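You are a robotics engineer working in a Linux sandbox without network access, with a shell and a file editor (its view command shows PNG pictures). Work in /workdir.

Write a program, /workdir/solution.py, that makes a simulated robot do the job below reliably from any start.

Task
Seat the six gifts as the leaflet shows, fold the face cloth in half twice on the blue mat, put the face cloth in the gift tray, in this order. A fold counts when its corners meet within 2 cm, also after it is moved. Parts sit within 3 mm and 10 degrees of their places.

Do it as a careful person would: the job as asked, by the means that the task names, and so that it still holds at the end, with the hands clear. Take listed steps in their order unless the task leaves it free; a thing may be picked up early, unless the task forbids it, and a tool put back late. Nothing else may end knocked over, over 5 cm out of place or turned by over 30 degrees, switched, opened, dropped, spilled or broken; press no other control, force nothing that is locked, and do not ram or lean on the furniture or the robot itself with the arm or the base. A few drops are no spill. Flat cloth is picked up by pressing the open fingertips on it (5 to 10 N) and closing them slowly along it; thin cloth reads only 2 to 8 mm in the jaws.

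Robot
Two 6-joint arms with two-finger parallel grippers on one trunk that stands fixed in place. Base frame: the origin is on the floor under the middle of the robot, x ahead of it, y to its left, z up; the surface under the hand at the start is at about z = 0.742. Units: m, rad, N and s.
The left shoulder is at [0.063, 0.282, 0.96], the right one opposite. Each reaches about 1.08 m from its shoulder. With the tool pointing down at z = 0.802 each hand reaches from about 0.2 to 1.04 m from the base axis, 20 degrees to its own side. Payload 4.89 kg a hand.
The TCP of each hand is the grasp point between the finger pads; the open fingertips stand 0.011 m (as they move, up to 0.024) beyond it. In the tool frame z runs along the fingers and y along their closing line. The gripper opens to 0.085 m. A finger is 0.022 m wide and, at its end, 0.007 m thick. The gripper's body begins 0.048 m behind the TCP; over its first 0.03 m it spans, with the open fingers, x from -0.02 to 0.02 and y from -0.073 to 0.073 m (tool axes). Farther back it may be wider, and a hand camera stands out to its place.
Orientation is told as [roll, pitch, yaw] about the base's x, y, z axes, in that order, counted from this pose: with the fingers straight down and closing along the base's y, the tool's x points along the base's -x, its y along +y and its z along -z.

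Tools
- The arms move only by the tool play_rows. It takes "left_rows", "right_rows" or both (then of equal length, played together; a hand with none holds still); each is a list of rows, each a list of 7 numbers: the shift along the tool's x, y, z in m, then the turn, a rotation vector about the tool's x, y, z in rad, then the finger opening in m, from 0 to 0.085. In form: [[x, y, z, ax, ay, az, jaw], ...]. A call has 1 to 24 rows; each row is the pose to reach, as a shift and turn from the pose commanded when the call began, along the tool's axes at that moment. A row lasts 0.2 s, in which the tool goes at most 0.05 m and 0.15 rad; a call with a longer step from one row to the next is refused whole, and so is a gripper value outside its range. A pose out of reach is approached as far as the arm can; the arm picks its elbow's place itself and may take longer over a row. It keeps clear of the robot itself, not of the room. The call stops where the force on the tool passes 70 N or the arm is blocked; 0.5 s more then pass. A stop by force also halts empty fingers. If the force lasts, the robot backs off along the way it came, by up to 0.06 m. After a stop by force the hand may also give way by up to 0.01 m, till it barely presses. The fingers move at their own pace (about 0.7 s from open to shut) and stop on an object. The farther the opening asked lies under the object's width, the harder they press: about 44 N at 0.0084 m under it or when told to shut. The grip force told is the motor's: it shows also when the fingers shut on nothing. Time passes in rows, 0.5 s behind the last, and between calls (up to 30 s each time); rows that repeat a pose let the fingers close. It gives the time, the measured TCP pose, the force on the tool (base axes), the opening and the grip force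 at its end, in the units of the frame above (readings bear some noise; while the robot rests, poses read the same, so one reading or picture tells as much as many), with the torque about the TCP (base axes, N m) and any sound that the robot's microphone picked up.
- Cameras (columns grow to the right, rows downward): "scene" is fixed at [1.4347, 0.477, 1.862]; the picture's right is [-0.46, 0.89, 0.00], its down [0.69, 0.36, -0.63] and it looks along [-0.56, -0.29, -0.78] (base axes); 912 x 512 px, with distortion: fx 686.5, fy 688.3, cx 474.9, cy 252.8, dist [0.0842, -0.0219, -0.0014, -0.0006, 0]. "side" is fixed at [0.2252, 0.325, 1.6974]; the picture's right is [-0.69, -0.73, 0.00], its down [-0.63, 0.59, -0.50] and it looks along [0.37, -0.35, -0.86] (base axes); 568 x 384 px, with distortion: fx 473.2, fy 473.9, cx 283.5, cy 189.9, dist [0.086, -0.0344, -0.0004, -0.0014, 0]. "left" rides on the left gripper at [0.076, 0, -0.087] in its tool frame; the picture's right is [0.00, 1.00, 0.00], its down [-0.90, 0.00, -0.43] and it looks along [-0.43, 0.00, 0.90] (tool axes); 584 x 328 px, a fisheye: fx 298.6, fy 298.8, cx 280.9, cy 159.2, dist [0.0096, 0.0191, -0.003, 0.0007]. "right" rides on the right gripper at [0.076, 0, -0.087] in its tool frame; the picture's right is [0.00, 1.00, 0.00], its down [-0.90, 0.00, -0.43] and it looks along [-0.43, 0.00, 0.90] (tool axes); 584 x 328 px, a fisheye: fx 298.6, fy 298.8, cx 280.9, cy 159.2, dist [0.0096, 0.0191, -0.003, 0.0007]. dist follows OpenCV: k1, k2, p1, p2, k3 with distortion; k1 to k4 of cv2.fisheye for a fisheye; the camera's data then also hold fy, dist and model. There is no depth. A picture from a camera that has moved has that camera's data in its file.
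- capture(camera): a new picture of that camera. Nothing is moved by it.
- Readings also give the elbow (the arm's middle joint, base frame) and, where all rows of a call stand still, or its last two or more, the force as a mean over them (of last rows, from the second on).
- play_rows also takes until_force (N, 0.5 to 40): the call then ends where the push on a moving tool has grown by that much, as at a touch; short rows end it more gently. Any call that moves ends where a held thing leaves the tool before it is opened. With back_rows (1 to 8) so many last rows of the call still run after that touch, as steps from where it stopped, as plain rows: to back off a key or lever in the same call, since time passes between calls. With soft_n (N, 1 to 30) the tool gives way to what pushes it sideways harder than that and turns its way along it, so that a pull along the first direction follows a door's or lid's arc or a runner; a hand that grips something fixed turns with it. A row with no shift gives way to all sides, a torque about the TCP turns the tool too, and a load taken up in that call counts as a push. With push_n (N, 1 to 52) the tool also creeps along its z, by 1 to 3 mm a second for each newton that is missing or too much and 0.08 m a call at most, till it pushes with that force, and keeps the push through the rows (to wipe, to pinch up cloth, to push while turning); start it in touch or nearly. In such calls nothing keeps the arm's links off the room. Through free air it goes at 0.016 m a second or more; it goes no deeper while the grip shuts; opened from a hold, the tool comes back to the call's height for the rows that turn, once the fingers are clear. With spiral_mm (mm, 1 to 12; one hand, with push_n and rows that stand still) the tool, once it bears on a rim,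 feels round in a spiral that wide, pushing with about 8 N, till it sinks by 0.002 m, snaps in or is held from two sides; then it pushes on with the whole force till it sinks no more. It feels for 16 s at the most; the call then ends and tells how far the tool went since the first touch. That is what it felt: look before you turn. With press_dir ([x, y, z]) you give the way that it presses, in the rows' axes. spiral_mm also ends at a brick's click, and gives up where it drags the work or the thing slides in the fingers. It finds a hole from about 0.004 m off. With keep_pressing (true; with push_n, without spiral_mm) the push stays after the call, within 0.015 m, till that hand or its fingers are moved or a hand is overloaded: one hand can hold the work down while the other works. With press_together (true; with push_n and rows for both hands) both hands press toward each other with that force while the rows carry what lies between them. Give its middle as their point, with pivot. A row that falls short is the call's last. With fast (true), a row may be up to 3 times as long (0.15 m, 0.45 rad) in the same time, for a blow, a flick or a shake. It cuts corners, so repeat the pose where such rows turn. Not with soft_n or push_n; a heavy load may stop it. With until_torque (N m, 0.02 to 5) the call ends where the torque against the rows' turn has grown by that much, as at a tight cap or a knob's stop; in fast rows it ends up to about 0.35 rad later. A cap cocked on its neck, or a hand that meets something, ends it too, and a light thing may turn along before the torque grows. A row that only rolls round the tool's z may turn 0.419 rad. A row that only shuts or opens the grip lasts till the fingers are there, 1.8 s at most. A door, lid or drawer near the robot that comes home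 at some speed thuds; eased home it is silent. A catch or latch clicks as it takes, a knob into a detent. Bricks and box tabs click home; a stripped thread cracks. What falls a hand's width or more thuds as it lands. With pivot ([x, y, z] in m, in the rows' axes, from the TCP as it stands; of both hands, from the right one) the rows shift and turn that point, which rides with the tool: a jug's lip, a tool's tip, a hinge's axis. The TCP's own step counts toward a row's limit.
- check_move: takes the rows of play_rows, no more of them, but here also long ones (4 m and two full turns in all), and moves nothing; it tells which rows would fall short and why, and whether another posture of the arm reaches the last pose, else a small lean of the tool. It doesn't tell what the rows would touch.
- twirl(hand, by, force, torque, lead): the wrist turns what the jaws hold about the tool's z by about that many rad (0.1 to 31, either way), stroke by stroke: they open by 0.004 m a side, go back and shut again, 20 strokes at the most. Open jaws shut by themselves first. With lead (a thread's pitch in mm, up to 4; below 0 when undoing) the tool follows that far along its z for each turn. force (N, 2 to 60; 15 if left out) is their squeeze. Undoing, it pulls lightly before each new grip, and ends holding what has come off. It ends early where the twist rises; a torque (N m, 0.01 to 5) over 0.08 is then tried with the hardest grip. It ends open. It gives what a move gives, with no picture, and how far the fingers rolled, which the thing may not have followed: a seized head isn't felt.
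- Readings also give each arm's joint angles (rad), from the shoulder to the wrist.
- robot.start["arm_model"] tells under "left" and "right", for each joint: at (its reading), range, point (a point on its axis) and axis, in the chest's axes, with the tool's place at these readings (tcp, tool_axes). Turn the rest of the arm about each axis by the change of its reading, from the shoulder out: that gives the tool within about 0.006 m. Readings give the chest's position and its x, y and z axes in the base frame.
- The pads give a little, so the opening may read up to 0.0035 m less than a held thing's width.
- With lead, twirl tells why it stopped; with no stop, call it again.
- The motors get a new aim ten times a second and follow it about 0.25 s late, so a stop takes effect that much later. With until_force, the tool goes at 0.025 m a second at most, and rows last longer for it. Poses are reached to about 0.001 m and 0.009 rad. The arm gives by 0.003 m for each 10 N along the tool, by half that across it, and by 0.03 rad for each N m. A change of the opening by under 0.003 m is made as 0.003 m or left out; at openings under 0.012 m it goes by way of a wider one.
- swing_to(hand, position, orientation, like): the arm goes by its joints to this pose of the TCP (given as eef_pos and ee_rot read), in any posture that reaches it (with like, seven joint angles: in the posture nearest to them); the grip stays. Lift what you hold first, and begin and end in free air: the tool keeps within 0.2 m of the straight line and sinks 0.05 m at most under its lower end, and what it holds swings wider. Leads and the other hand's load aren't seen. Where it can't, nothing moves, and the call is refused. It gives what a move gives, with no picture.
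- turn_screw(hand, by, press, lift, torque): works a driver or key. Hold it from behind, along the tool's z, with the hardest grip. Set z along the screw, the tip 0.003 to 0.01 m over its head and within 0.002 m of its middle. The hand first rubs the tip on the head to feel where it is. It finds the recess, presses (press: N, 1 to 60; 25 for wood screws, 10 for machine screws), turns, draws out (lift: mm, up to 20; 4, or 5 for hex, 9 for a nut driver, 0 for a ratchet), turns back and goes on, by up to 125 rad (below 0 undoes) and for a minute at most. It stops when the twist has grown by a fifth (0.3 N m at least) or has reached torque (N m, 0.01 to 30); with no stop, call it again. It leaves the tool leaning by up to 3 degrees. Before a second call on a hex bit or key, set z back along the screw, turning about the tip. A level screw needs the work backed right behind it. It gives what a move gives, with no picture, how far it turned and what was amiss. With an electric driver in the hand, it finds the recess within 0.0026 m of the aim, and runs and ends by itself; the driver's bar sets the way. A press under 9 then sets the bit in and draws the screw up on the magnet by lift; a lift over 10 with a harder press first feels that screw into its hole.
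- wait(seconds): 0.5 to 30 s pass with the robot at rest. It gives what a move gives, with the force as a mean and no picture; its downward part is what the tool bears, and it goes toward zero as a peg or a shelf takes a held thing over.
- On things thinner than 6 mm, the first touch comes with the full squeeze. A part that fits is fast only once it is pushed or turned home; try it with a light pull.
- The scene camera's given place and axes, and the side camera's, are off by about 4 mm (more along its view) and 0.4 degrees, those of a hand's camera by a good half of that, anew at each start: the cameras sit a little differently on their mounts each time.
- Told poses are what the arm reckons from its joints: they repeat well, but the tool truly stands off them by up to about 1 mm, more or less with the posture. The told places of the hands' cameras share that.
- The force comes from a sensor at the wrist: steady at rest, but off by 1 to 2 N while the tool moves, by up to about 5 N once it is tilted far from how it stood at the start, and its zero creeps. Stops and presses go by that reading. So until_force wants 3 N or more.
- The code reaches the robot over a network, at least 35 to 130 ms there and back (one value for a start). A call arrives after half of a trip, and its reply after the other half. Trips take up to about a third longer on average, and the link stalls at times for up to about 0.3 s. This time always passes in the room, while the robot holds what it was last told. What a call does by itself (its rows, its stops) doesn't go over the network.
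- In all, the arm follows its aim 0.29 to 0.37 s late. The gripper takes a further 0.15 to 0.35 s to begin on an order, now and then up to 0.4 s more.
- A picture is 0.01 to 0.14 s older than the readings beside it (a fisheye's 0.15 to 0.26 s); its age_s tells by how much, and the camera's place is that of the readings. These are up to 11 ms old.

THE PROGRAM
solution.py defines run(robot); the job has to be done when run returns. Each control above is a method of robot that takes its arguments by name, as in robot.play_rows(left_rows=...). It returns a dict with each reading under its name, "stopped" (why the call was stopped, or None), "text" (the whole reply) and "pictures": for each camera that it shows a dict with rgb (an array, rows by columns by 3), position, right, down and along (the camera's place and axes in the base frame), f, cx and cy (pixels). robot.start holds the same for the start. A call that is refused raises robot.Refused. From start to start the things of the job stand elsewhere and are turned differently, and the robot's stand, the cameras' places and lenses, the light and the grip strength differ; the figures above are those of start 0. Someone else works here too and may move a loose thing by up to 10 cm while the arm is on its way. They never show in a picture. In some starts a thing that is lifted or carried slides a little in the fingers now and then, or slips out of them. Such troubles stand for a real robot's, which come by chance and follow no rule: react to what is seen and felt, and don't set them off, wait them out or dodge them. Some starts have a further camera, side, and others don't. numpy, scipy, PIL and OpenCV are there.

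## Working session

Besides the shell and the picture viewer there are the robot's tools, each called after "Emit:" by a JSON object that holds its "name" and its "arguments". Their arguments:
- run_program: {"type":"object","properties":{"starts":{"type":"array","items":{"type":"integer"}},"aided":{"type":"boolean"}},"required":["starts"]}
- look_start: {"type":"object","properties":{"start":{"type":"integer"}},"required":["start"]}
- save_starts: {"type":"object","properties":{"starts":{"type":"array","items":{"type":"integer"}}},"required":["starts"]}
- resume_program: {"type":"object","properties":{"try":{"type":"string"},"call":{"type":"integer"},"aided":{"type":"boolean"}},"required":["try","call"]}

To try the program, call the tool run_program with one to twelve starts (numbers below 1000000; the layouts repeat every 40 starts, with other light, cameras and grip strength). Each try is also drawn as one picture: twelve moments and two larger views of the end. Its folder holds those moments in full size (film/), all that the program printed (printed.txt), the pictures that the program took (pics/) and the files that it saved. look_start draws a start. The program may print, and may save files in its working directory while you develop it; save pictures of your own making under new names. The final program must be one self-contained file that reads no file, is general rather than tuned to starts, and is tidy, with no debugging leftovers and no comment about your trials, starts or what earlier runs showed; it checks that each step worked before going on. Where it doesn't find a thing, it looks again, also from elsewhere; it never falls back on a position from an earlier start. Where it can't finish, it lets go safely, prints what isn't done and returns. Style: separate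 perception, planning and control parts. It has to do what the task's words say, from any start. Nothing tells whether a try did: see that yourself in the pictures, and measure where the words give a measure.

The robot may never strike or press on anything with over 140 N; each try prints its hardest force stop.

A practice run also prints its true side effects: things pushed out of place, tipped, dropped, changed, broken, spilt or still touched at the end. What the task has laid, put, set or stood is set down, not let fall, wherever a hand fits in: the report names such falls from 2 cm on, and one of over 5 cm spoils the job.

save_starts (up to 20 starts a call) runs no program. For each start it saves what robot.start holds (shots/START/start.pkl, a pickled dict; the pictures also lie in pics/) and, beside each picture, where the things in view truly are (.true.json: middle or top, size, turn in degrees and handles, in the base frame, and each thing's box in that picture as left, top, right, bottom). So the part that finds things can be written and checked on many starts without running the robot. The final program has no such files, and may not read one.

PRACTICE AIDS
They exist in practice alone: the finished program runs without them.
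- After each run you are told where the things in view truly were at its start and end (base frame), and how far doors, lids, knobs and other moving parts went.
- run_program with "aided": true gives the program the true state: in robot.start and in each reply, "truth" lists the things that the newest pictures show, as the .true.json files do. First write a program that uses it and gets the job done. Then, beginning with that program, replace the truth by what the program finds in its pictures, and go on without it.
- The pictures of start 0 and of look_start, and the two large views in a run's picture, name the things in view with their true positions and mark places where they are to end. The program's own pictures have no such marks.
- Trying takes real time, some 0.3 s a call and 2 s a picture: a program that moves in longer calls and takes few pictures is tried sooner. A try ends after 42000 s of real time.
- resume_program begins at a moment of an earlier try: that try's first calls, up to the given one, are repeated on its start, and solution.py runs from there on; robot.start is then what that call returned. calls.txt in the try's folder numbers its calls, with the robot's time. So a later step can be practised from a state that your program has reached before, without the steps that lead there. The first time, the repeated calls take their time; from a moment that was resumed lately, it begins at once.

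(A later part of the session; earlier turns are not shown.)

```bash
cd /workdir && cat src/22_see_lie.py src/25_see_cloth.py
```

```text
# Points on a gift's surface with their normals, their colours and whether they are on its lid, and
# points on its edges with the edge's way and the normals of the two faces that meet there.
Skin = namedtuple("Skin", "points normals colours lid edges ways faces")
QUARTER_TURNS = Rotation.create_group("O").as_matrix().round()


def gift_size(gift):
    return np.array([gift.width, gift.length, gift.height])


def gift_skin(gift):
    spacing, top, seam = np.cbrt(gift_size(gift).prod()) / 6, gift.height / 2, 0.13 * gift.height
    outline = top_outline(gift) if gift.period else top_outline(gift)[::2]
    rim, outward = along_outline(outline, spacing)
    grid = Chart(np.zeros(3), gift_size(gift)[:2], spacing).points.reshape(-1, 2)
    face = grid[(((grid[:, None] - rim) * outward).sum(-1) < -0.001).all(1)]
    outward, levels = at_height(outward), np.linspace(-0.8, 0.8, 5) * top
    points = np.vstack([at_height(face, top), at_height(face, -top)] + [at_height(rim, z) for z in levels])
    normals = np.vstack([[UP] * len(face), [-UP] * len(face)] + [outward] * len(levels))
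    edges = [(at_height(point, z), np.cross(UP, out), (out, out if z == seam else np.sign(z) * UP))
             for z in (top, -top, seam)[:2 if gift.period else 3] for point, out in zip(rim, outward)]
    if gift.period:
        edges += [(at_height(corner, z), UP, at_height(np.diag(np.sign(corner)))) for corner in outline for z in levels]
    edges, ways, faces = map(np.array, zip(*edges))
    _, cap_width, cap_start, _ = gift.bands[0]
    lid = np.int8(points[:, 1] > cap_start if gift.period else points[:, 2] > seam)
    colours = np.array(gift.coat, object)[lid]
    for colour, width, start, end in gift.bands:
        inside = (np.abs(face[:, 0]) < width / 2) & (face[:, 1] > start) & (face[:, 1] < end)
        colours[:len(face)][inside & (colour in ("white", "silver"))] = colour
    for spots in (points, edges):
        spots[spots[:, 1] > cap_start, 0] *= cap_width / gift.width
    return Skin(points, normals, colours, lid, edges, ways, faces)


class Sighting:
    """What one view shows of a gift's colours and of edges, drawn on a chart."""

    HEIGHT = TABLE + 0.03

    def __init__(self, view, chart, skin):
        self.chart, self.skin, self.origin = chart, skin, view.origin
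        names, self.layer_of = np.unique(skin.colours, return_inverse=True)
        layers = chart.draw(view, [*names, "seen", "mat", "white"], self.HEIGHT)
        self.seen = cv2.erode(layers["seen"], np.ones((3, 3)))
        self.colours = {name: 0.4 * layers[name] if name == "metal"
                        else self._standing_out(layers[name] * (1 - layers["mat"])) for name in names}
        self.plain = cv2.GaussianBlur(layers["white"], (0, 0), 0.008 / chart.cell)
        self.layers = np.array([cv2.GaussianBlur(self.colours[name], (0, 0), 1.0) for name in names])
        logs = sample(np.log(view.rgb + 12), view.project(at_height(chart.points, self.HEIGHT)))
        across, down = (ndimage.gaussian_filter(logs, (0.8, 0.8, 0), order) for order in ((0, 1, 0), (1, 0, 0)))
        grain = ((across + 1j * down) ** 2).mean(-1)
        self.grain = self.seen * grain / (np.abs(grain) + 0.025 ** 2)

    def _standing_out(self, mask):
        """A colour counts the less, the more of it lies around."""
        size = (2 * int(0.05 / self.chart.cell) + 1,) * 2
        around = cv2.blur(mask, size) / (cv2.blur(self.seen, size) + 0.01)
        return mask * np.clip(1.5 - 2 * around, 0, 1)

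    def hints(self, gift):
        """Where the gift may be: at its colours or, if it has none, where edges run all ways."""
        if "metal" not in gift.coat:
            return sum(self.colours[colour] for colour in gift.coat if colour != "white")
        edges, straight = (ndimage.gaussian_filter(image, 0.012 / self.chart.cell)
                           for image in (np.abs(self.grain), self.grain ** 2 / (np.abs(self.grain) + 1e-9)))
        return (edges - np.abs(straight)) * self.plain

    def _cells(self, centres, axes, points):
        rays = (centres - self.origin)[:, None] + points @ axes.transpose(0, 2, 1)
        rays /= rays[..., 2:]
        return self.chart.index(self.origin[:2] + rays[..., :2] * (self.HEIGHT - self.origin[2])), rays

    def rate(self, centres, axes):
        """For many lies of the gift: how well its colours, that of its lid and its edges agree."""
        skin = self.skin
        toward = unit(np.einsum("ni,nij->nj", self.origin - centres, axes))
        facing = np.maximum(toward @ skin.normals.T - 0.07, 0)
        cells, _ = self._cells(centres, axes, skin.points)
        agreeing = self.layers[(self.layer_of, *cells)] * facing
        cells, rays = self._cells(centres, axes, skin.edges)
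        ways = skin.ways @ axes.transpose(0, 2, 1)
        ways = (ways - ways[..., 2:] * rays)[..., :2] @ (np.array([1, 1j]) * np.exp(-1j * self.chart.pose[2]))
        shown = np.abs(ways) * np.clip(10 * np.einsum("ni,kfi->nkf", toward, skin.faces).max(-1) - 0.5, 0, 1)
        edged = -(self.grain[cells] * np.conj(ways) / (ways + 1e-9)).real
        return (agreeing.sum(1) / facing.sum(1), agreeing @ skin.lid / (facing @ skin.lid + 1),
                (edged * shown).sum(1) / shown.sum(1))


def find_lie(views, gift, chart, ground, allowed):
    """A score from 0 to 1 and the lie of a gift on a chart, however it has fallen.

    Many guesses each climb toward a better score, and the worse ones are dropped by and by.
    """
    skin, random = gift_skin(gift), np.random.default_rng(0)
    sightings = [Sighting(view, chart, skin) for view in views]
    votes = ndimage.gaussian_filter(sum(sighting.hints(gift) for sighting in sightings), 0.008 / chart.cell)
    votes = np.float64(allowed * votes + 1e-6) / np.max(allowed * votes + 1e-6)

    def rated(centres, axes):
        spots = skin.edges[::2] @ axes.transpose(0, 2, 1)
        low, high = (ground[(slice(None), *chart.index(centres[:, None] + spots))] - spots[..., 2]).max(-1)
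        centres[:, 2] = np.clip(centres[:, 2], low - 0.001, high + 0.001)
        coloured, lidded, edged = np.mean([sighting.rate(centres, axes) for sighting in sightings], 0)
        if "metal" in gift.coat:
            scores = (0.25 * coloured + 0.75 * edged) * np.minimum(1.1 * votes[chart.index(centres)], 1)
        else:
            scores = 0.6 * np.minimum(coloured, 4 * lidded) + 0.4 * edged
        return scores * allowed[chart.index(centres)] + 0.01 * axes[:, 2, 2], centres, axes

    def guesses(count):
        places = random.choice(chart.points.reshape(-1, 2), count, p=votes.ravel() ** 3 / (votes ** 3).sum())
        spins = spin(random.uniform(0, 2 * np.pi, count))
        return at_height(places, TABLE + random.uniform(0, 0.08, count)), spins @ random.choice(QUARTER_TURNS, count)

    scores, centres, axes = map(np.concatenate, zip(*(rated(*guesses(1000)) for _ in range(8))))
    for kept, step in zip(np.geomspace(500, 8, 36).astype(int), np.geomspace(0.004, 0.0004, 36)):
        parents = np.argsort(-scores)[:kept].repeat(1000 // kept)
        steps = step * random.lognormal(0, 0.6, (len(parents), 1)) * (np.diff(parents, prepend=-1) == 0)[:, None]
        shifts, turns = random.normal(size=(2, len(parents), 3)) * steps
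        tried = Rotation.from_rotvec(turns / 0.02).as_matrix() @ axes[parents]
        flipped = steps[:, 0] > 2 * step
        tried[flipped], shifts[flipped] = axes[parents[flipped]] @ random.choice(QUARTER_TURNS, flipped.sum()), 0
        scores, centres, axes = rated(centres[parents] + shifts, tried)
        best = scores.reshape(kept, -1).argmax(1) + np.arange(kept) * (1000 // kept)
        scores, centres, axes = scores[best], centres[best], axes[best]
    return scores.max(), Lie(centres[scores.argmax()], levelled(gift, axes[scores.argmax()]))


def levelled(gift, axes):
    """A gift's axes, made level if it about rests on a face; a round gift's x axis is always level."""
    if not gift.period:
        axes = axes @ spin(heading(axes[2]) + np.pi / 2)
    k = np.abs(axes[2]).argmax()
    tilt = np.cross(axes[:, k] * np.sign(axes[2, k]), UP)
    return Rotation.from_rotvec(tilt).as_matrix() @ axes if norm(tilt) < 0.1 else axes


# A corner: where it is, the heading of its bisector, half its angle, how likely it is one of the
# cloth's own, and whether it is a right angle that may lie on other layers.
Corner = namedtuple("Corner", "point inward half likeness upper")
# The cloth's outline, the outline's convex corners, and all corners that may be the cloth's own.
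Cloth = namedtuple("Cloth", "outline tips corners")
# At a folded corner: where the outermost hems meet, where those of the top layer meet, and the
# corners of any layers that stand out of the outline.
Hems = namedtuple("Hems", "outer top jutting")


def cloth_cover(view, mat):
    """The points of the mat, a centimetre apart, that the cloth covers."""
    chart = Chart(mat, MAT, 0.01)
    pink = chart.draw(view, ["pink"], TABLE + 0.015)["pink"]
    return chart.points[ndimage.binary_opening(pink > 0.5, iterations=2)]


def cloth_outline(view, mat, z=TABLE + 0.004):
    """The cloth's outline, counterclockwise in steps of 1 mm, and whether all of it is in view."""
    chart = Chart(mat, MAT + 0.36, 0.0015)
    layer = chart.draw(view, ("pink", "seen"), z)
    pink = cv2.GaussianBlur(layer["pink"], (0, 0), 1.0) > 0.5
    labels, count = ndimage.label(pink)
    near = box_distance(mat, MAT, chart.points) < 0
    sizes = np.bincount(labels[near & pink], minlength=count + 1) * chart.cell ** 2
    if sizes.max() < 0.001:
        return None, False
    blob = np.uint8(labels == sizes.argmax())
    whole = layer["seen"][cv2.dilate(blob, np.ones((7, 7), np.uint8)) > 0].min() > 0.5
    contour = max(cv2.findContours(blob, cv2.RETR_EXTERNAL, cv2.CHAIN_APPROX_NONE)[0], key=len)
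    ring = ndimage.gaussian_filter1d(chart.place(contour[::-1, 0]), 1.2, axis=0, mode="wrap")
    ring = np.vstack([ring, ring[:1]])
    way = np.concatenate([[0], np.cumsum(norm(np.diff(ring, axis=0)))])
    return np.stack([np.interp(np.arange(0, way[-1], 0.001), way, c) for c in ring.T], 1), whole


def outline_tips(outline):
    """The outline's convex corners, each where the straight bits on its two sides meet."""
    back, ahead = (unit(np.roll(outline, k, 0) - outline) for k in (18, -18))
    angles = np.arctan2((leftward(ahead) * back).sum(1), (ahead * back).sum(1)) % (2 * np.pi)
    found = []
    for k in np.nonzero((angles == ndimage.minimum_filter1d(angles, 31, mode="wrap")) & (angles < 2.3))[0]:
        a, b = (outline[(k + side * np.arange(6, 34)) % len(outline)] for side in (-1, 1))
        ways = [unit(bit[14:].mean(0) - bit[:14].mean(0)) for bit in (a, b)]
        run = np.linalg.lstsq(np.stack([ways[0], -ways[1]], 1), b.mean(0) - a.mean(0), rcond=None)[0][0]
        point = a.mean(0) + run * ways[0]
        angle = np.arccos(np.clip(unit(a[24] - outline[k]) @ unit(b[24] - outline[k]), -1, 1))
        found.append(Corner(point if norm(outline - point).min() < 0.006 else outline[k],
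                            heading(a[24] + b[24] - 2 * outline[k]), angle / 2,
                            np.interp(angle, (1, 2), (0.9, 0.35)), False))
    return found


def top_corners(view, outline, z):
    """Right angles between two straight hems, each of which is brighter than what lies under it."""
    low, high = outline.min(0), outline.max(0)
    chart = Chart((*(low + high) / 2, 0.0), high - low + 0.03, 0.0015)
    pixels = view.project(at_height(chart.points, z))
    shade = cv2.GaussianBlur(sample(view.shade(), pixels), (0, 0), 0.7)
    pink, cells = sample(view.mask("pink"), pixels), chart.cells(chart.points)
    rough = np.maximum(np.tanh(ndimage.gaussian_gradient_magnitude(shade, 1.1) / 0.024) ** 2, 1 - pink)
    ray, inside = box(0.006, 0.055, -0.0008, 0.0008), box(0.008, 0.035, 0.008, 0.035)
    angles, leaving, arriving, smooth = np.radians(np.arange(0, 360, 5)), [], [], []
    for angle in angles:
        inward = leftward(direction(angle))
        under, hem, deep = (sample(shade, cells + k * inward) for k in (-2, 2, 7))
        step = np.maximum(np.tanh((hem - under) / 0.05), 1 - sample(pink, cells - 2 * inward))
        ramp = (deep - hem) / np.clip(np.abs(hem - under) / 2, 0.03, 0.1)
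        edge = np.float32(step * sample(pink, cells + 3 * inward) / (1 + ramp ** 2))
        leaving.append(chart.cover(edge, ray, angle) / area(ray))
        arriving.append(chart.cover(edge, ray, angle + np.pi) / area(ray))
        smooth.append(1 - 0.7 * chart.cover(np.float32(rough), inside, angle) / area(inside))
    second = np.max([np.roll(arriving, 18 + k, 0) * (1 - 0.02 * k * k) for k in range(-3, 4)], 0)
    scores = np.sqrt(np.abs(np.array(leaving) * second)) * smooth
    best = scores.max(0)
    peaks = (best == ndimage.maximum_filter(best, 21)) & (best > 0.68)
    return [Corner(point, angle + np.pi / 4, np.pi / 4, np.interp(score, (0.66, 0.95), (0, 0.9)), True)
            for point, angle, score in zip(chart.points[peaks], angles[scores.argmax(0)[peaks]], best[peaks])]


def describe_cloth(view, outline, z):
    """The cloth's corners can be told only once it lies at least a third open."""
    ends, share = outline_tips(outline), area(outline) / CLOTH ** 2
    if share < 0.33:
        return Cloth(outline, ends, [])
    corners = top_corners(view, outline, z + 0.004)
    for tip in ends:
        same = [k for k, corner in enumerate(corners) if norm(corner.point - tip.point) < 0.012]
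        for k in same:
            corners[k] = corners[k]._replace(likeness=max(corners[k].likeness, tip.likeness), upper=share < 0.7)
        corners += [] if same else [tip._replace(upper=share < 0.6 and tip.half > 0.7)]
    return Cloth(outline, ends, corners)


def open_square(cloth):
    """The four corners, counterclockwise, if the cloth lies open with none turned in; else None."""
    quads = [np.array([tip.point for tip in four]) for four in itertools.combinations(cloth.tips, 4)]
    quad = max(quads, key=area, default=None)
    if quad is None or area(cloth.outline) < 0.9 * CLOTH ** 2:
        return None
    sides, diagonals = norm(quad - np.roll(quad, 1, 0)), norm(quad[:2] - quad[2:])
    return quad if np.abs(sides - CLOTH).max() < 0.025 and np.ptp(diagonals) < 0.05 else None


def unevenness(outline, quad):
    """How far an open cloth is from a smooth square: by its sides, its diagonals or dents in its hems."""
    ends = np.roll(quad, -1, 0)
    dents = ((outline[:, None] - quad) * leftward(unit(ends - quad))).sum(-1).min(1)
    dents -= ndimage.median_filter(dents, 81, mode="wrap")
    return max(CLOTH + 0.004 - norm(ends - quad).min(), np.ptp(norm(quad[:2] - quad[2:])) / 2, 2.5 * dents.max())


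def fitted_quad(outline, expected):
    """The four corners of a folded cloth in the order of those expected, or None if its shape differs."""
    rough = cv2.boxPoints(cv2.minAreaRect(np.float32(outline)))
    rough = rough[norm((expected - expected.mean(0))[:, None] - (rough - rough.mean(0))).argmin(1)]
    lines = []
    for a, b in zip(rough, np.roll(rough, -1, 0)):
        along, across = to_local(np.array([*(a + b) / 2, heading(b - a)]), outline).T
        near = outline[(np.abs(along) < 0.4 * norm(b - a)) & (np.abs(across) < 0.03)]
        if len(near) < 40:
            return None
        line = cv2.fitLine(np.float32(near), cv2.DIST_L1, 0, 1e-4, 1e-3).ravel()
        lines.append([*leftward(line[:2]), -leftward(line[:2]) @ line[2:]])
    crossings = np.cross(np.roll(lines, 1, 0), lines)
    quad = crossings[:, :2] / crossings[:, 2:]
    lengths = [norm(corners[:, None] - corners) for corners in (quad, expected)]
    return quad if np.abs(lengths[0] - lengths[1]).max() < 0.035 else None


def hem_lines(view, image, corner, along, across, runs, depths, least):
    """From outside in, a point and the way of each edge across which an image changes by so much a mm."""
    slopes, steps = np.linspace(-0.35, 0.35, 15), np.arange(*depths, 0.0004)
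    ways = along + slopes[:, None] * across
    middles = corner[:2] + np.mean(runs) * along + steps[:, None] * across
    points = middles + (np.linspace(-0.5, 0.5, 30)[:, None, None] * np.ptp(runs) * ways)[:, :, None]
    values = sample(image, view.project(at_height(points, corner[2])).reshape(-1, len(steps), 2))
    rise = ndimage.gaussian_filter1d(values.reshape(points.shape[:-1]), 1.3, order=1) / 0.4
    rise = np.abs(np.median(rise, 0))
    peaks, _ = find_peaks(rise.max(0), prominence=min(least, 0.6 * rise.max()))
    return [(middles[peak], unit(ways[rise[:, peak].argmax()])) for peak in peaks]


def lies_on_top(view, corner, inward):
    """Whether no further hem crosses the cloth inside a corner."""
    chart = Chart((*corner[:2] + 0.064 * direction(inward), inward - np.pi / 4), (0.062, 0.062), 0.0007)
    pixels = view.project(at_height(chart.points, corner[2]))
    on_cloth = cv2.erode(sample(view.mask("pink"), pixels), np.ones((9, 9))) > 0.5
    sharp = ndimage.gaussian_gradient_magnitude(sample(view.shade(), pixels), 1.3) > 0.045
    return np.sum(sharp & on_cloth) < 100


def jutting_corners(view, corner, inward):
    """The foremost peaks of the cloth's outline at a corner, taken to be at that corner's height."""
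    chart = Chart((*corner[:2], inward), (0.09, 0.07), 0.0004)
    pink = ndimage.binary_opening(chart.draw(view, ["pink"], corner[2])["pink"] > 0.5, iterations=2)
    labels, _ = ndimage.label(pink)
    cloth = pink & (labels == np.bincount(labels[pink], minlength=1).argmax())
    depth = ndimage.gaussian_filter1d(np.float32(np.cumsum(cloth, 1) == 0).sum(1), 1.5)
    rows, _ = find_peaks(-depth, height=-depth.min() - 0.012 / chart.cell, prominence=0.0006 / chart.cell)
    return chart.place(np.stack([depth[rows], rows], 1))


def measure_corner(view, corner, inward):
    """The hems at a corner of the folded cloth, from a view straight above it; or None."""
    sides = direction(inward + np.array([-1, 1]) * np.pi / 4)

    def meeting(image, which, near, *window):
        lines = [hem_lines(view, image, at_height(near, corner[2]), *ways, *window) for ways in (sides, sides[::-1])]
        if not all(lines):
            return near, None
        (a, a_way), (b, b_way) = (found[which] for found in lines)
        return a + a_way * (leftward(b_way) @ (b - a)) / (leftward(b_way) @ a_way), np.array([a, b])

    pink, shade = cv2.GaussianBlur(view.mask("pink"), (0, 0), 1.0), view.shade()
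    rough, hems = meeting(pink, 0, corner, (0.03, 0.06), (-0.025, 0.025), np.inf)
    if hems is None or sample(view.clear, view.project(at_height(hems, corner[2]))[None]).min() < 1:
        return None
    outer, _ = meeting(pink, 0, rough, (0.005, 0.027), (-0.01, 0.01), np.inf)
    edges = shade + 0.3 * pink
    top, _ = meeting(edges, -1, outer, (0.03, 0.055), (-0.01, 0.04), 0.055)
    top, _ = meeting(edges, -1, top, (0.004, 0.024), (-0.01, 0.01), 0.055)
    if not lies_on_top(view, at_height(top, corner[2]), inward):
        return None
    return Hems(outer, top, jutting_corners(view, at_height(outer, corner[2] - 0.007), inward))


def lies_as_before(view, outline, point):
    """Whether, around a point, a close view shows cloth just where the outline has it."""
    chart = Chart((*point[:2], 0.0), (0.2, 0.2), 0.002)
    layer = chart.draw(view, ("pink", "seen"), TABLE + 0.004)
    inside = cv2.fillPoly(np.zeros(layer["pink"].shape, np.uint8), [np.int32(chart.cells(outline) + 0.5)], 1)
    depth = np.maximum(ndimage.distance_transform_edt(inside), ndimage.distance_transform_edt(1 - inside))
    wrong = (depth * chart.cell > 0.016) & (layer["seen"] > 0.5) & ((layer["pink"] > 0.5) != inside)
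    return wrong.sum() * chart.cell ** 2 < 0.0015
```

```bash
cd /workdir && cat src/40_plan.py
```

```text
# ======================================================================================
# Planning
# ======================================================================================

# A pose of a tool: the TCP's position, the tool's axes as columns, and the finger opening.
Pose = namedtuple("Pose", "position axes opening")

OPEN = 0.085
CAMERA_PLACE = np.array([0.076, 0.0, -0.087])
CAMERA_AXES = np.array([[0.0, 1.0, 0.0], [-0.9024, 0.0, -0.431], [-0.431, 0.0, 0.9024]])
SIDE = {"left": 1, "right": -1}
ARM_BASE = {hand: np.array([0.06, 0.42 * side, 0.96]) for hand, side in SIDE.items()}
UPPER_ARM, FOREARM, WRIST_OFFSET, WRIST_LINK, TOOL_LENGTH = 0.425, 0.392, 0.134, 0.1, 0.242
ROLL_LIMIT = 2.98
HAND_BALLS, UPPER_BALLS = 10, 6
TRUNK_FRONT, TRUNK_TOP = 0.17, 0.9
# Nearer than this to the axis of its own base, a wrist meets the upper arm.
WRIST_ROOM = 0.26
ALL_YAWS = np.radians(np.arange(-180, 180, 30))
REST_PLACES = ((0.42, 0.42), (0.33, 0.58), (0.2, 0.7))

Posture = namedtuple("Posture", "slack roll centres radii")


def other_hand(hand):
    return HANDS[hand == HANDS[0]]


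def finger_reach(opening):
    """How far the fingertips stand beyond the TCP."""
    return np.sqrt(0.057 ** 2 - (opening / 2 - 0.0063) ** 2) - 0.033


def tool_axes(yaw, pitch=0.0, roll=0.0):
    """Unturned, the fingers point down, close along y and have the camera on their -x side."""
    return Rotation.from_euler("xyz", [roll, pitch, yaw]).as_matrix() * [-1, 1, -1]


def leaned(axes, toward, angle):
    """The same tool with its wrist tipped toward a level direction."""
    return Rotation.from_rotvec([-toward[1] * angle, toward[0] * angle, 0]).as_matrix() @ axes


def tips_at(point, axes, opening):
    """The pose that has the middle between the fingertips at a point."""
    return Pose(np.asarray(point) - finger_reach(opening) * axes[:, 2], axes, opening)


def tips(pose):
    return pose.position + finger_reach(pose.opening) * pose.axes[:, 2]


def finger_points(pose):
    """Points on the ends and the backs of both fingers."""
    points = [(x, side * (pose.opening / 2 + y), z) for x in (-0.011, 0, 0.011) for side in (1, -1)
              for y, z in ((0, 0), (0.007, 0), (0.011, -0.02))]
    return tips(pose) + np.array(points) @ pose.axes.T


def shifted(pose, shift):
    return pose._replace(position=pose.position + shift)


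def camera_on(target, distance, yaw, pitch, raised):
    """The pose that shows a target in the hand's picture, raised by an angle over its middle."""
    axes, ray = tool_axes(yaw, pitch), np.cos(raised) * CAMERA_AXES[2] - np.sin(raised) * CAMERA_AXES[1]
    return Pose(target - axes @ (CAMERA_PLACE + distance * ray), axes, OPEN)


def rest_pose(hand, stage=0):
    """Where a hand waits; with each stage it is farther out of the other's way."""
    x, y = REST_PLACES[stage]
    return Pose(np.array([x, y * SIDE[hand], 1.2]), tool_axes(0.0), OPEN)


def cross(a, b):
    return np.array([a[1] * b[2] - a[2] * b[1], a[2] * b[0] - a[0] * b[2], a[0] * b[1] - a[1] * b[0]])


def wrist_frame(hand, position, along):
    """The wrist's centre, the normal of the arm's plane and the last link before the tool."""
    centre = position - TOOL_LENGTH * along
    out = centre - ARM_BASE[hand]
    swing = heading(out) + SIDE[hand] * np.arcsin(min(1.0, WRIST_OFFSET / norm(out[:2])))
    normal = np.array([-np.sin(swing), np.cos(swing), 0.0])
    return centre, normal, unit(cross(along, normal))


def wrist_span(hand, pose):
    centre, normal, link = wrist_frame(hand, pose.position, pose.axes[:, 2])
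    return norm(centre - WRIST_LINK * link + SIDE[hand] * WRIST_OFFSET * normal - ARM_BASE[hand])


def posture(hand, pose):
    """The arm's spare reach, its wrist roll, and balls that cover it from fingers to shoulder."""
    x, z = pose.axes[:, 0], pose.axes[:, 2]
    centre, normal, link = wrist_frame(hand, pose.position, z)
    bend = centre - WRIST_LINK * link
    wrist = bend + SIDE[hand] * WRIST_OFFSET * normal
    span, way = norm(wrist - ARM_BASE[hand]), unit(wrist - ARM_BASE[hand])
    ahead = np.clip((UPPER_ARM ** 2 - FOREARM ** 2 + span ** 2) / (2 * span), 0, UPPER_ARM)
    elbow = ARM_BASE[hand] + ahead * way + np.sqrt(UPPER_ARM ** 2 - ahead ** 2) * cross(way, normal)
    finger, knuckle = pose.opening / 2 + 0.005, 0.04 + pose.opening / 8
    gripper = np.array([[0, side * y, z] for y, z in ((finger, 0.005), (finger + 0.008, -0.028), (knuckle, -0.065))
                        for side in (1, -1)] + [[0.085, 0, -0.105], [0, 0, -0.11], [0, 0, -0.175]])
    centres = np.vstack([pose.position + gripper @ pose.axes.T, centre, bend, (bend + wrist) / 2,
                         np.linspace(wrist, elbow, 8),
                         np.linspace(elbow, ARM_BASE[hand], UPPER_BALLS) - SIDE[hand] * WRIST_OFFSET * normal])
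    radii = np.array([0.013] * 4 + [0.026, 0.026, 0.035, 0.045, 0.045, 0.058, 0.058, 0.045, 0.058]
                     + [0.045] * 6 + [0.07] + [0.09] * UPPER_BALLS)
    roll = np.arctan2(cross(link, x) @ z, -link @ x)
    return Posture(min(UPPER_ARM + FOREARM - span, span - 0.17), roll, centres, radii)


PARKED = {hand: posture(hand, rest_pose(hand, -1)) for hand in HANDS}


def sweep(hand, start, goal, share):
    """A pose on the straight way between two, with the wrist rolling within its range."""
    rolls = [posture(hand, pose).roll for pose in (start, goal)]
    poses = []
    for t in share:
        position = start.position + t * (goal.position - start.position)
        z = unit((1 - t) * start.axes[:, 2] + t * goal.axes[:, 2])
        link, roll = wrist_frame(hand, position, z)[2], rolls[0] + t * (rolls[1] - rolls[0])
        x = np.sin(roll) * cross(z, link) - np.cos(roll) * link
        poses.append(Pose(position, np.stack([x, cross(z, x), z], 1), goal.opening))
    return poses


def turn_between(a, b):
    return np.arccos(np.clip((np.trace(a.axes.T @ b.axes) - 1) / 2, -1, 1))


def arm_gap(a, b):
    return (norm(a.centres[:, None] - b.centres) - a.radii[:, None] - b.radii).min()


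def body_room(hand, arm):
    """How far a hand stays from the trunk and from its own shoulder."""
    centres, radii = arm.centres[:HAND_BALLS], arm.radii[:HAND_BALLS]
    trunk = np.maximum(centres[:, 0] - TRUNK_FRONT, centres[:, 2] - TRUNK_TOP) - radii
    return min(trunk.min(), norm((centres[-1] - ARM_BASE[hand])[:2]) - WRIST_ROOM)


class Bench:
    """What is known of the things on the table."""

    def __init__(self):
        self.mat = self.tray = None
        self.leaflet_sides = (1, -1)
        self.loose = {}
        self.seated = set()
        self.cloth = np.zeros((0, 2))
        self.jams = []

    def pocket(self, gift):
        return Spot(np.array([*to_world(self.tray, gift.pocket), self.tray[2]]), POCKET_FLOOR)

    def part_distance(self, part, points):
        """How far points lie outside the tray's insert or its compartment."""
        middle = np.array([*to_world(self.tray, box(*part).mean(0)), self.tray[2]])
        return box_distance(middle, np.ptp(box(*part), axis=0), points)

    def things(self, points, but=None):
        """For each thing on the mat: how far the points are from it, and the height of its top."""
        outside = box_distance(self.tray, TRAY, points)
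        found = [(outside, TRAY_FLOOR), (np.abs(outside + 0.002) - 0.002, TRAY_RIM),
                 (self.part_distance(INSERT, points), INSERT_TOP)]
        for gift, spot in {**self.loose, **{g: self.pocket(g) for g in self.seated}}.items():
            if gift is not but:
                found.append((box_distance(spot.pose, (gift.width, gift.length), points)
                              if gift.period else norm(points - spot.pose[:2]) - gift.width / 2,
                              spot.foot + gift.height))
        if len(self.cloth):
            found.append((norm(points[:, None] - self.cloth).min(1) + 0.005, TABLE + 0.06))
        return found

    def tops(self, points, reach, but=None):
        """The height of the highest thing within reach of each point."""
        return np.max([np.where(gaps < reach, top, TABLE) for gaps, top in self.things(points[:, :2], but)], 0)

    def clearance(self, centres, radii, but):
        """How far balls stay from the table and the things on it."""
        gaps = [np.maximum(gaps, centres[:, 2] - top) for gaps, top in self.things(centres[:, :2], but)]
        return (np.min(gaps + [centres[:, 2] - TABLE], 0) - radii).min()

    def hand_fits(self, hand, pose, but):
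        """Whether a hand reaches a pose from above with nothing but its fingers near the things."""
        _, _, centres, radii = posture(hand, pose)
        return (all(self.margin(hand, shifted(pose, out * way_out(pose))) > 0 for out in (0, HOVER))
                and self.clearance(centres[2:], radii[2:], but) > 0.002)

    def ground(self, chart, but):
        """For each cell of a chart: the least and the greatest height at which a gift may rest there."""
        least = np.where(self.part_distance(INSERT, chart.points) < -0.005, POCKET_FLOOR, TABLE)
        return np.array([least, [self.tops(row, 0.012, but) for row in chart.points]])

    def room(self, arm):
        """How far an arm stays from the leaflet's side of the mat and, fingers aside, the table."""
        gaps = [(arm.centres[4:, 2] - arm.radii[4:]).min() - TABLE + 0.02]
        slope = unit([LEAFLET_DEPTH, LEAFLET_HEIGHT])
        for side in self.leaflet_sides:
            out = side * to_local(self.mat, arm.centres)[:, 1] - MAT[1] / 2
            from_top = np.stack([out - LEAFLET_DEPTH, arm.centres[:, 2] - TABLE - LEAFLET_HEIGHT], 1)
            distance = np.where(from_top[:, 0] > 0, from_top[:, 1], np.where(
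                from_top @ slope > 0, norm(from_top), from_top @ leftward(slope)))
            gaps.append((distance - arm.radii)[:-UPPER_BALLS].min())
        return min(gaps)

    def tray_room(self, arm):
        """How far an arm stays from the tray with the gifts in it."""
        walls = np.abs(box_distance(self.tray, TRAY - 0.004, arm.centres)) - 0.002
        gifts = self.part_distance(INSERT, arm.centres)
        return min((norm(np.maximum(np.stack([gaps, arm.centres[:, 2] - top], 1), 0)) - arm.radii).min()
                   for gaps, top in ((walls, TRAY_RIM), (gifts, TABLE + 0.062)))

    def margin(self, hand, pose, other=None):
        """The least of spare reach, spare wrist roll and spare room; a pose is good above zero."""
        arm = posture(hand, pose)
        return min(arm.slack - 0.008, 0.1 * (ROLL_LIMIT - abs(arm.roll)), self.room(arm) - 0.015,
                   body_room(hand, arm), arm_gap(arm, other or PARKED[other_hand(hand)]) - 0.02)

    def has_jammed(self, hand, pose):
        """Whether a move from about this pose has jammed since the cloth was last handled."""
        return any(hand in jam and norm(jam[hand].position - pose.position) < 0.03
                   and turn_between(jam[hand], pose) < 0.2 for jam in self.jams)

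    def route(self, hand, start, goal, other):
        """Poses that lead through free air to the goal: straight, or else by a detour."""
        def least(way):
            return min(self.margin(hand, pose, other) for a, b in zip([start] + way, way)
                       for pose in sweep(hand, a, b, np.linspace(0.1, 1, 10)))

        def drawn_in(pose, z, pull, aside):
            shift = pull * unit((ARM_BASE[hand] - pose.position)[:2]) + (0, aside * SIDE[hand])
            position = at_height(pose.position[:2] + shift, max(z, pose.position[2]))
            return Pose(position, pose.axes, goal.opening)

        needed = min(0.0, self.margin(hand, start, other), self.margin(hand, goal, other)) - 0.002
        ways = [[goal]]
        for aside, z, pull in itertools.product((0.0, 0.2), (0.95, 1.08, 1.15), (0.0, 0.08, 0.16)):
            first, last = (drawn_in(pose, z, pull, aside) for pose in (start, goal))
            ways += [[first, goal], [last, goal], [first, last, goal]]
        rest = rest_pose(hand)._replace(opening=goal.opening)
        ways += [[rest, goal], [rest, drawn_in(goal, 1.08, 0.0, 0.0), goal]]
        return next((way for way in ways if least(way) > needed), None)


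def best_choice(choices, rate):
    rated = [(rate(choice), k) for k, choice in enumerate(choices)]
    return choices[max(rated)[1]] if rated and np.isfinite(max(rated)[0]) else None


def plan_look(bench, hands, target, distance, yaws, raised, now):
    """A hand and its pose to look at a point from as straight above as its reach allows."""
    def rate(choice):
        hand, pose, pitch = choice
        if bench.margin(hand, pose) < 0.005:
            return -np.inf
        travel = norm(pose.position - now[hand].position) + 0.05 * turn_between(pose, now[hand])
        return pitch - 0.5 * travel

    choices = [(hand, camera_on(target, distance, yaw, pitch, raised), pitch) for hand in hands
               for yaw in yaws for pitch in (0.15, 0.0, -0.15, -0.3, -0.5)]
    choice = best_choice(choices, rate)
    return choice and choice[:2]


def plan_peer(bench, targets, place, now):
    """A hand and its pose that has its camera at a place and shows the targets clear of the fingers."""
    def rate(choice):
        hand, pose = choice
        x, y, _ = CAMERA_AXES @ pose.axes.T @ unit(targets - place).T
        off_centre = max(np.abs(x).max() / 0.65, np.abs(y + 0.17).max() / 0.27)
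        if (off_centre > 1 or tips(pose)[2] < TABLE + 0.05 or bench.margin(hand, pose) < 0.003
                or bench.tray_room(posture(hand, pose)) < 0.008):
            return -np.inf
        return -norm(pose.position - now[hand].position) - 0.1 * turn_between(pose, now[hand]) - 0.3 * off_centre

    tools = [tool_axes(yaw, pitch) for yaw in np.arange(24) * np.pi / 12 for pitch in np.arange(-0.6, 0.7, 0.15)]
    poses = [Pose(place - axes @ CAMERA_PLACE, axes, OPEN) for axes in tools]
    return best_choice(list(itertools.product(HANDS, poses)), rate)


Transfer = namedtuple("Transfer", "hand yaw pitch turn spread")
HOVER = 0.085


def gift_grasp(gift, spot, yaw, pitch):
    """The tool's pose on a gift; yaw is counted from the gift's own."""
    depth = min(gift.height - 0.013, 0.018) - 0.008 * abs(np.sin(pitch))
    width = gift.width if abs(np.sin(yaw)) > 0.7 else gift.length
    return tips_at(at_height(spot.pose, spot.foot + gift.height - depth),
                   tool_axes(spot.pose[2] + yaw, pitch), width)


def finger_room(bench, gift, grasp):
    """How much room the fingers have beside a gift that they hold."""
    spots = [(x, side * (grasp.opening / 2 + 0.009), 0) for x in (-0.012, 0, 0.012) for side in (1, -1)]
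    points = (tips(grasp) + np.array(spots) @ grasp.axes.T)[:, :2]
    return min([0.02] + [gaps.min() for gaps, top in bench.things(points, but=gift) if top > tips(grasp)[2]])


def plan_transfer(bench, gift, spot, goal, now, favoured):
    """How to take a gift from its spot to the goal with one hand, or None if no hand can."""
    quarters = np.pi / 2 * np.arange(4)
    turns = np.arange(0, 2 * np.pi, gift.period or np.pi / 6)
    yaws = quarters if gift.period else turns
    choices = []
    for pitches in ((0.0,), (-0.2, 0.2), (-0.4, 0.4), (-0.6,)):
        for hand, pitch in itertools.product(HANDS, pitches):
            def rate(place, yaw):
                grasp = gift_grasp(gift, place, yaw, pitch)
                margin = min(bench.margin(hand, shifted(grasp, UP * z)) for z in (0, HOVER))
                return grasp, margin, finger_room(bench, gift, grasp)

            ends = [(yaw, *rate(goal, yaw)) for yaw in quarters]
            for yaw in yaws:
                grasp, margin, room = rate(spot, yaw)
                for end_yaw, end, end_margin, end_room in ends:
                    turn = end_yaw - yaw
                    if min(margin, end_margin) < 0 or np.abs(wrap(turns - turn)).min() > 0.01:
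                        continue
                    if end_room < 0.002 or room < -0.002 or grasp.opening > OPEN - 0.008:
                        continue
                    score = (20 * min(margin, end_margin, 0.02) + 100 * min(room, 0.012)
                             + 60 * min(end_room, 0.008) - 30 * grasp.opening + (hand in favoured)
                             - 0.1 * (turn_between(now[hand], grasp) + turn_between(grasp, end)))
                    spread = np.clip(2 * room - 0.004, 0.008, 0.02)
                    choices.append((score, Transfer(hand, yaw, pitch, turn, spread)))
        if choices:
            return max(choices)[1]
    return None


def free_places(bench, gift):
    """Points on the mat with room for the gift; first the roomiest of those well within both arms' reach."""
    points = Chart(bench.mat, MAT - 0.1, 0.03).points.reshape(-1, 2)
    room = np.min([gaps for gaps, _ in bench.things(points, but=gift)], 0) - gift.length / 2
    stretch = np.max([norm(points - ARM_BASE[hand][:2]) for hand in HANDS], 0)
    order = np.argsort(stretch - 3 * np.minimum(np.minimum(room, -box_distance(bench.mat, MAT, points)), 0.09))
    return points[order[room[order] > 0.022]]


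def plan_staging(bench, gift, spot, now, favoured):
    """A free spot on the mat to which a gift can be taken, and from there to its pocket."""
    for point in free_places(bench, gift)[:40:4]:
        for turn in (0.0, 0.8, -0.8, 1.6, -1.6):
            stage = Spot(np.array([*point, spot.pose[2] + turn]), TABLE)
            if (plan_transfer(bench, gift, spot, stage, now, favoured)
                    and plan_transfer(bench, gift, stage, bench.pocket(gift), now, favoured)):
                return stage
    return None


def carry_way(bench, gift, hand, start, end, hang):
    """A way to above the end pose that keeps the hand and the gift's foot, hang below the TCP, just clear."""
    count = max(norm(end.position - start.position) / 0.03, turn_between(start, end) / 0.3)
    way, z = [], start.position[2]
    for pose in sweep(hand, start, end, np.linspace(0, 1, 2 + int(count))):
        _, _, centres, radii = posture(hand, pose)
        lacking = bench.tops(centres, radii + 0.02, gift) + radii - centres[:, 2]
        z = max(z, bench.tops(tips(pose)[None], gift.length / 2 + 0.045, gift)[0] + hang + 0.014,
                pose.position[2] + lacking[4:].max() + 0.005)
        way.append(Pose(at_height(pose.position, z), pose.axes, start.opening))
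    return way


# A grip on a gift as it lies: the tool's pose, and the opening with which it comes. Set down from it
# at the pitch, the gift is so high and has its top up (1), to the side (0) or down (-1).
Regrip = namedtuple("Regrip", "hand grasp opening pitch height upright")
REGRIP_PITCHES = np.radians(np.arange(-30, 61, 15))


def regrips(gift, lie):
    """The grips on a gift as it lies, each with a score and the room that it needs."""
    spins = spin(np.radians(np.arange(0, 1 if gift.period else 90, 15)))
    for twist, quarter, pitch in itertools.product(spins, QUARTER_TURNS, REGRIP_PITCHES):
        tool, size = tool_axes(0.0, pitch), gift_size(gift) @ np.abs(quarter)
        axes = lie.axes @ twist @ quarter @ tool
        if axes[2, 2] > -0.45 or abs(axes[2, 1]) > 0.6:
            continue
        across_round = not gift.period and abs(axes[:, 0] @ lie.axes[:, 2]) > 0.8
        deepest = min(0.005, 0.034 - np.abs(tool[:, 2]) @ size / 2)
        for short, (spread, room) in itertools.product((0.0, 0.003) if across_round else (0.0, 0.003, 0.009),
                                                       ((0.02, 0.002), (0.012, 0.0015), (0.007, 0.0))):
            grasp = tips_at(lie.centre + axes @ (0.003, 0.0, deepest - short), axes, size[1])
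            score = 3 * quarter[2, 2] + 80 * (spread - short) - 1.5 * axes[2, 2] - abs(axes[2, 1]) - 10 * size[1]
            yield score, room, Regrip(None, grasp, min(OPEN, size[1] + spread), pitch, size[2], quarter[2, 2])


def way_out(pose):
    """The steepest way along which the fingers leave what stands between them."""
    return unit(UP - pose.axes[2, 1] * pose.axes[:, 1])


def possible_regrips(bench, gift, lie, chance=float):
    """The grips that a hand can take; first, varied by chance, those that set the gift most nearly upright."""
    hands = sorted(HANDS, key=lambda hand: norm(ARM_BASE[hand] - lie.centre))
    given = set()
    for _, room, grip in sorted(regrips(gift, lie), key=lambda rated: chance() - rated[0]):
        opened = grip.grasp._replace(opening=grip.opening)
        if min(bench.clearance(finger_points(pose), 0.0, gift) for pose in (grip.grasp, opened)) < room:
            continue
        for hand in hands:
            if (hand, opened.axes.tobytes()) not in given and bench.hand_fits(hand, opened, gift):
                given.add((hand, opened.axes.tobytes()))
                yield grip._replace(hand=hand)


def standing_spot(lie):
    return Spot(np.array([*lie.centre[:2], heading(lie.axes[:, 0])]), TABLE)


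def stands_at(gift, lie, spot):
    twist = wrap(heading(lie.axes[:, 0]) - spot.pose[2], gift.period) if gift.period else 0.0
    return (lie.axes[2, 2] > 0.999 and abs(twist) < 0.15
            and norm(lie.centre - at_height(spot.pose, spot.foot + gift.height / 2)) < 0.005)


def ready_to_seat(bench, gift, lie, now):
    """Whether a gift stands upright on the table, where a hand can take it to its pocket."""
    spot = standing_spot(lie)
    return (stands_at(gift, lie, spot) and box_distance(bench.tray, TRAY, lie.centre) > 0
            and plan_transfer(bench, gift, spot, bench.pocket(gift), now, ()) is not None)


# A gift is taken with a grip, carried along a way and lowered to an end pose; then it has the lie after.
Turning = namedtuple("Turning", "grip way end after")


def turnings(bench, gift, lie, grip):
    """The ways in which a gift can go from a grip to a free place."""
    tools = sorted((tool_axes(yaw, grip.pitch) for yaw in ALL_YAWS), key=lambda axes: -np.sum(axes * grip.grasp.axes))
    for place, axes in itertools.product(free_places(bench, gift)[:60:2], tools):
        turn = axes @ grip.grasp.axes.T
        after = Lie(at_height(place, TABLE + grip.height / 2), turn @ lie.axes)
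        end = Pose(after.centre + turn @ (grip.grasp.position - lie.centre), axes, grip.opening)
        if bench.hand_fits(grip.hand, end, gift):
            way = carry_way(bench, gift, grip.hand, grip.grasp, end, norm(gift_size(gift)) / 2 + 0.02)
            if min(bench.margin(grip.hand, pose) for pose in way) > 0:
                yield Turning(grip, way, end, after)


def plan_turning(bench, gift, lie, now, chance):
    """The next move toward having a gift ready to be seated, or None."""
    for grip in itertools.islice(possible_regrips(bench, gift, lie, chance), 12):
        for plan in itertools.islice(turnings(bench, gift, lie, grip), 0, 30, 3):
            if grip.upright > 0 and ready_to_seat(bench, gift, plan.after, now):
                return plan
            if grip.upright < 1 and next(possible_regrips(bench, gift, plan.after), grip).upright > grip.upright:
                return plan
    return None


def plan_coaxing(bench, gift, lie, chance):
    """A hand, the pose of its shut fingers on a gift that no grip reaches, and a shift into the open."""
    half = np.abs(lie.axes[2]) @ gift_size(gift) / 2

    def room(shift):
        points = lie.centre[:2] + np.outer((0.3, 0.6, 1.0), shift)
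        return chance() / 100 + np.min([np.full(3, 0.08), -box_distance(bench.mat, MAT, points)] + [
            gaps for gaps, top in bench.things(points, gift) if top > lie.centre[2] - half + 0.006], 0).mean()

    for pitch, yaw, hand in itertools.product((0.0, 0.3, -0.3, 0.6), ALL_YAWS, HANDS):
        pose = tips_at(lie.centre + UP * half, tool_axes(yaw, pitch), 0.0)
        if bench.clearance(finger_points(pose), 0.0, gift) > 0 and bench.hand_fits(hand, pose, gift):
            return hand, pose, at_height(max(0.03 * direction(ALL_YAWS), key=room))
    return None
```

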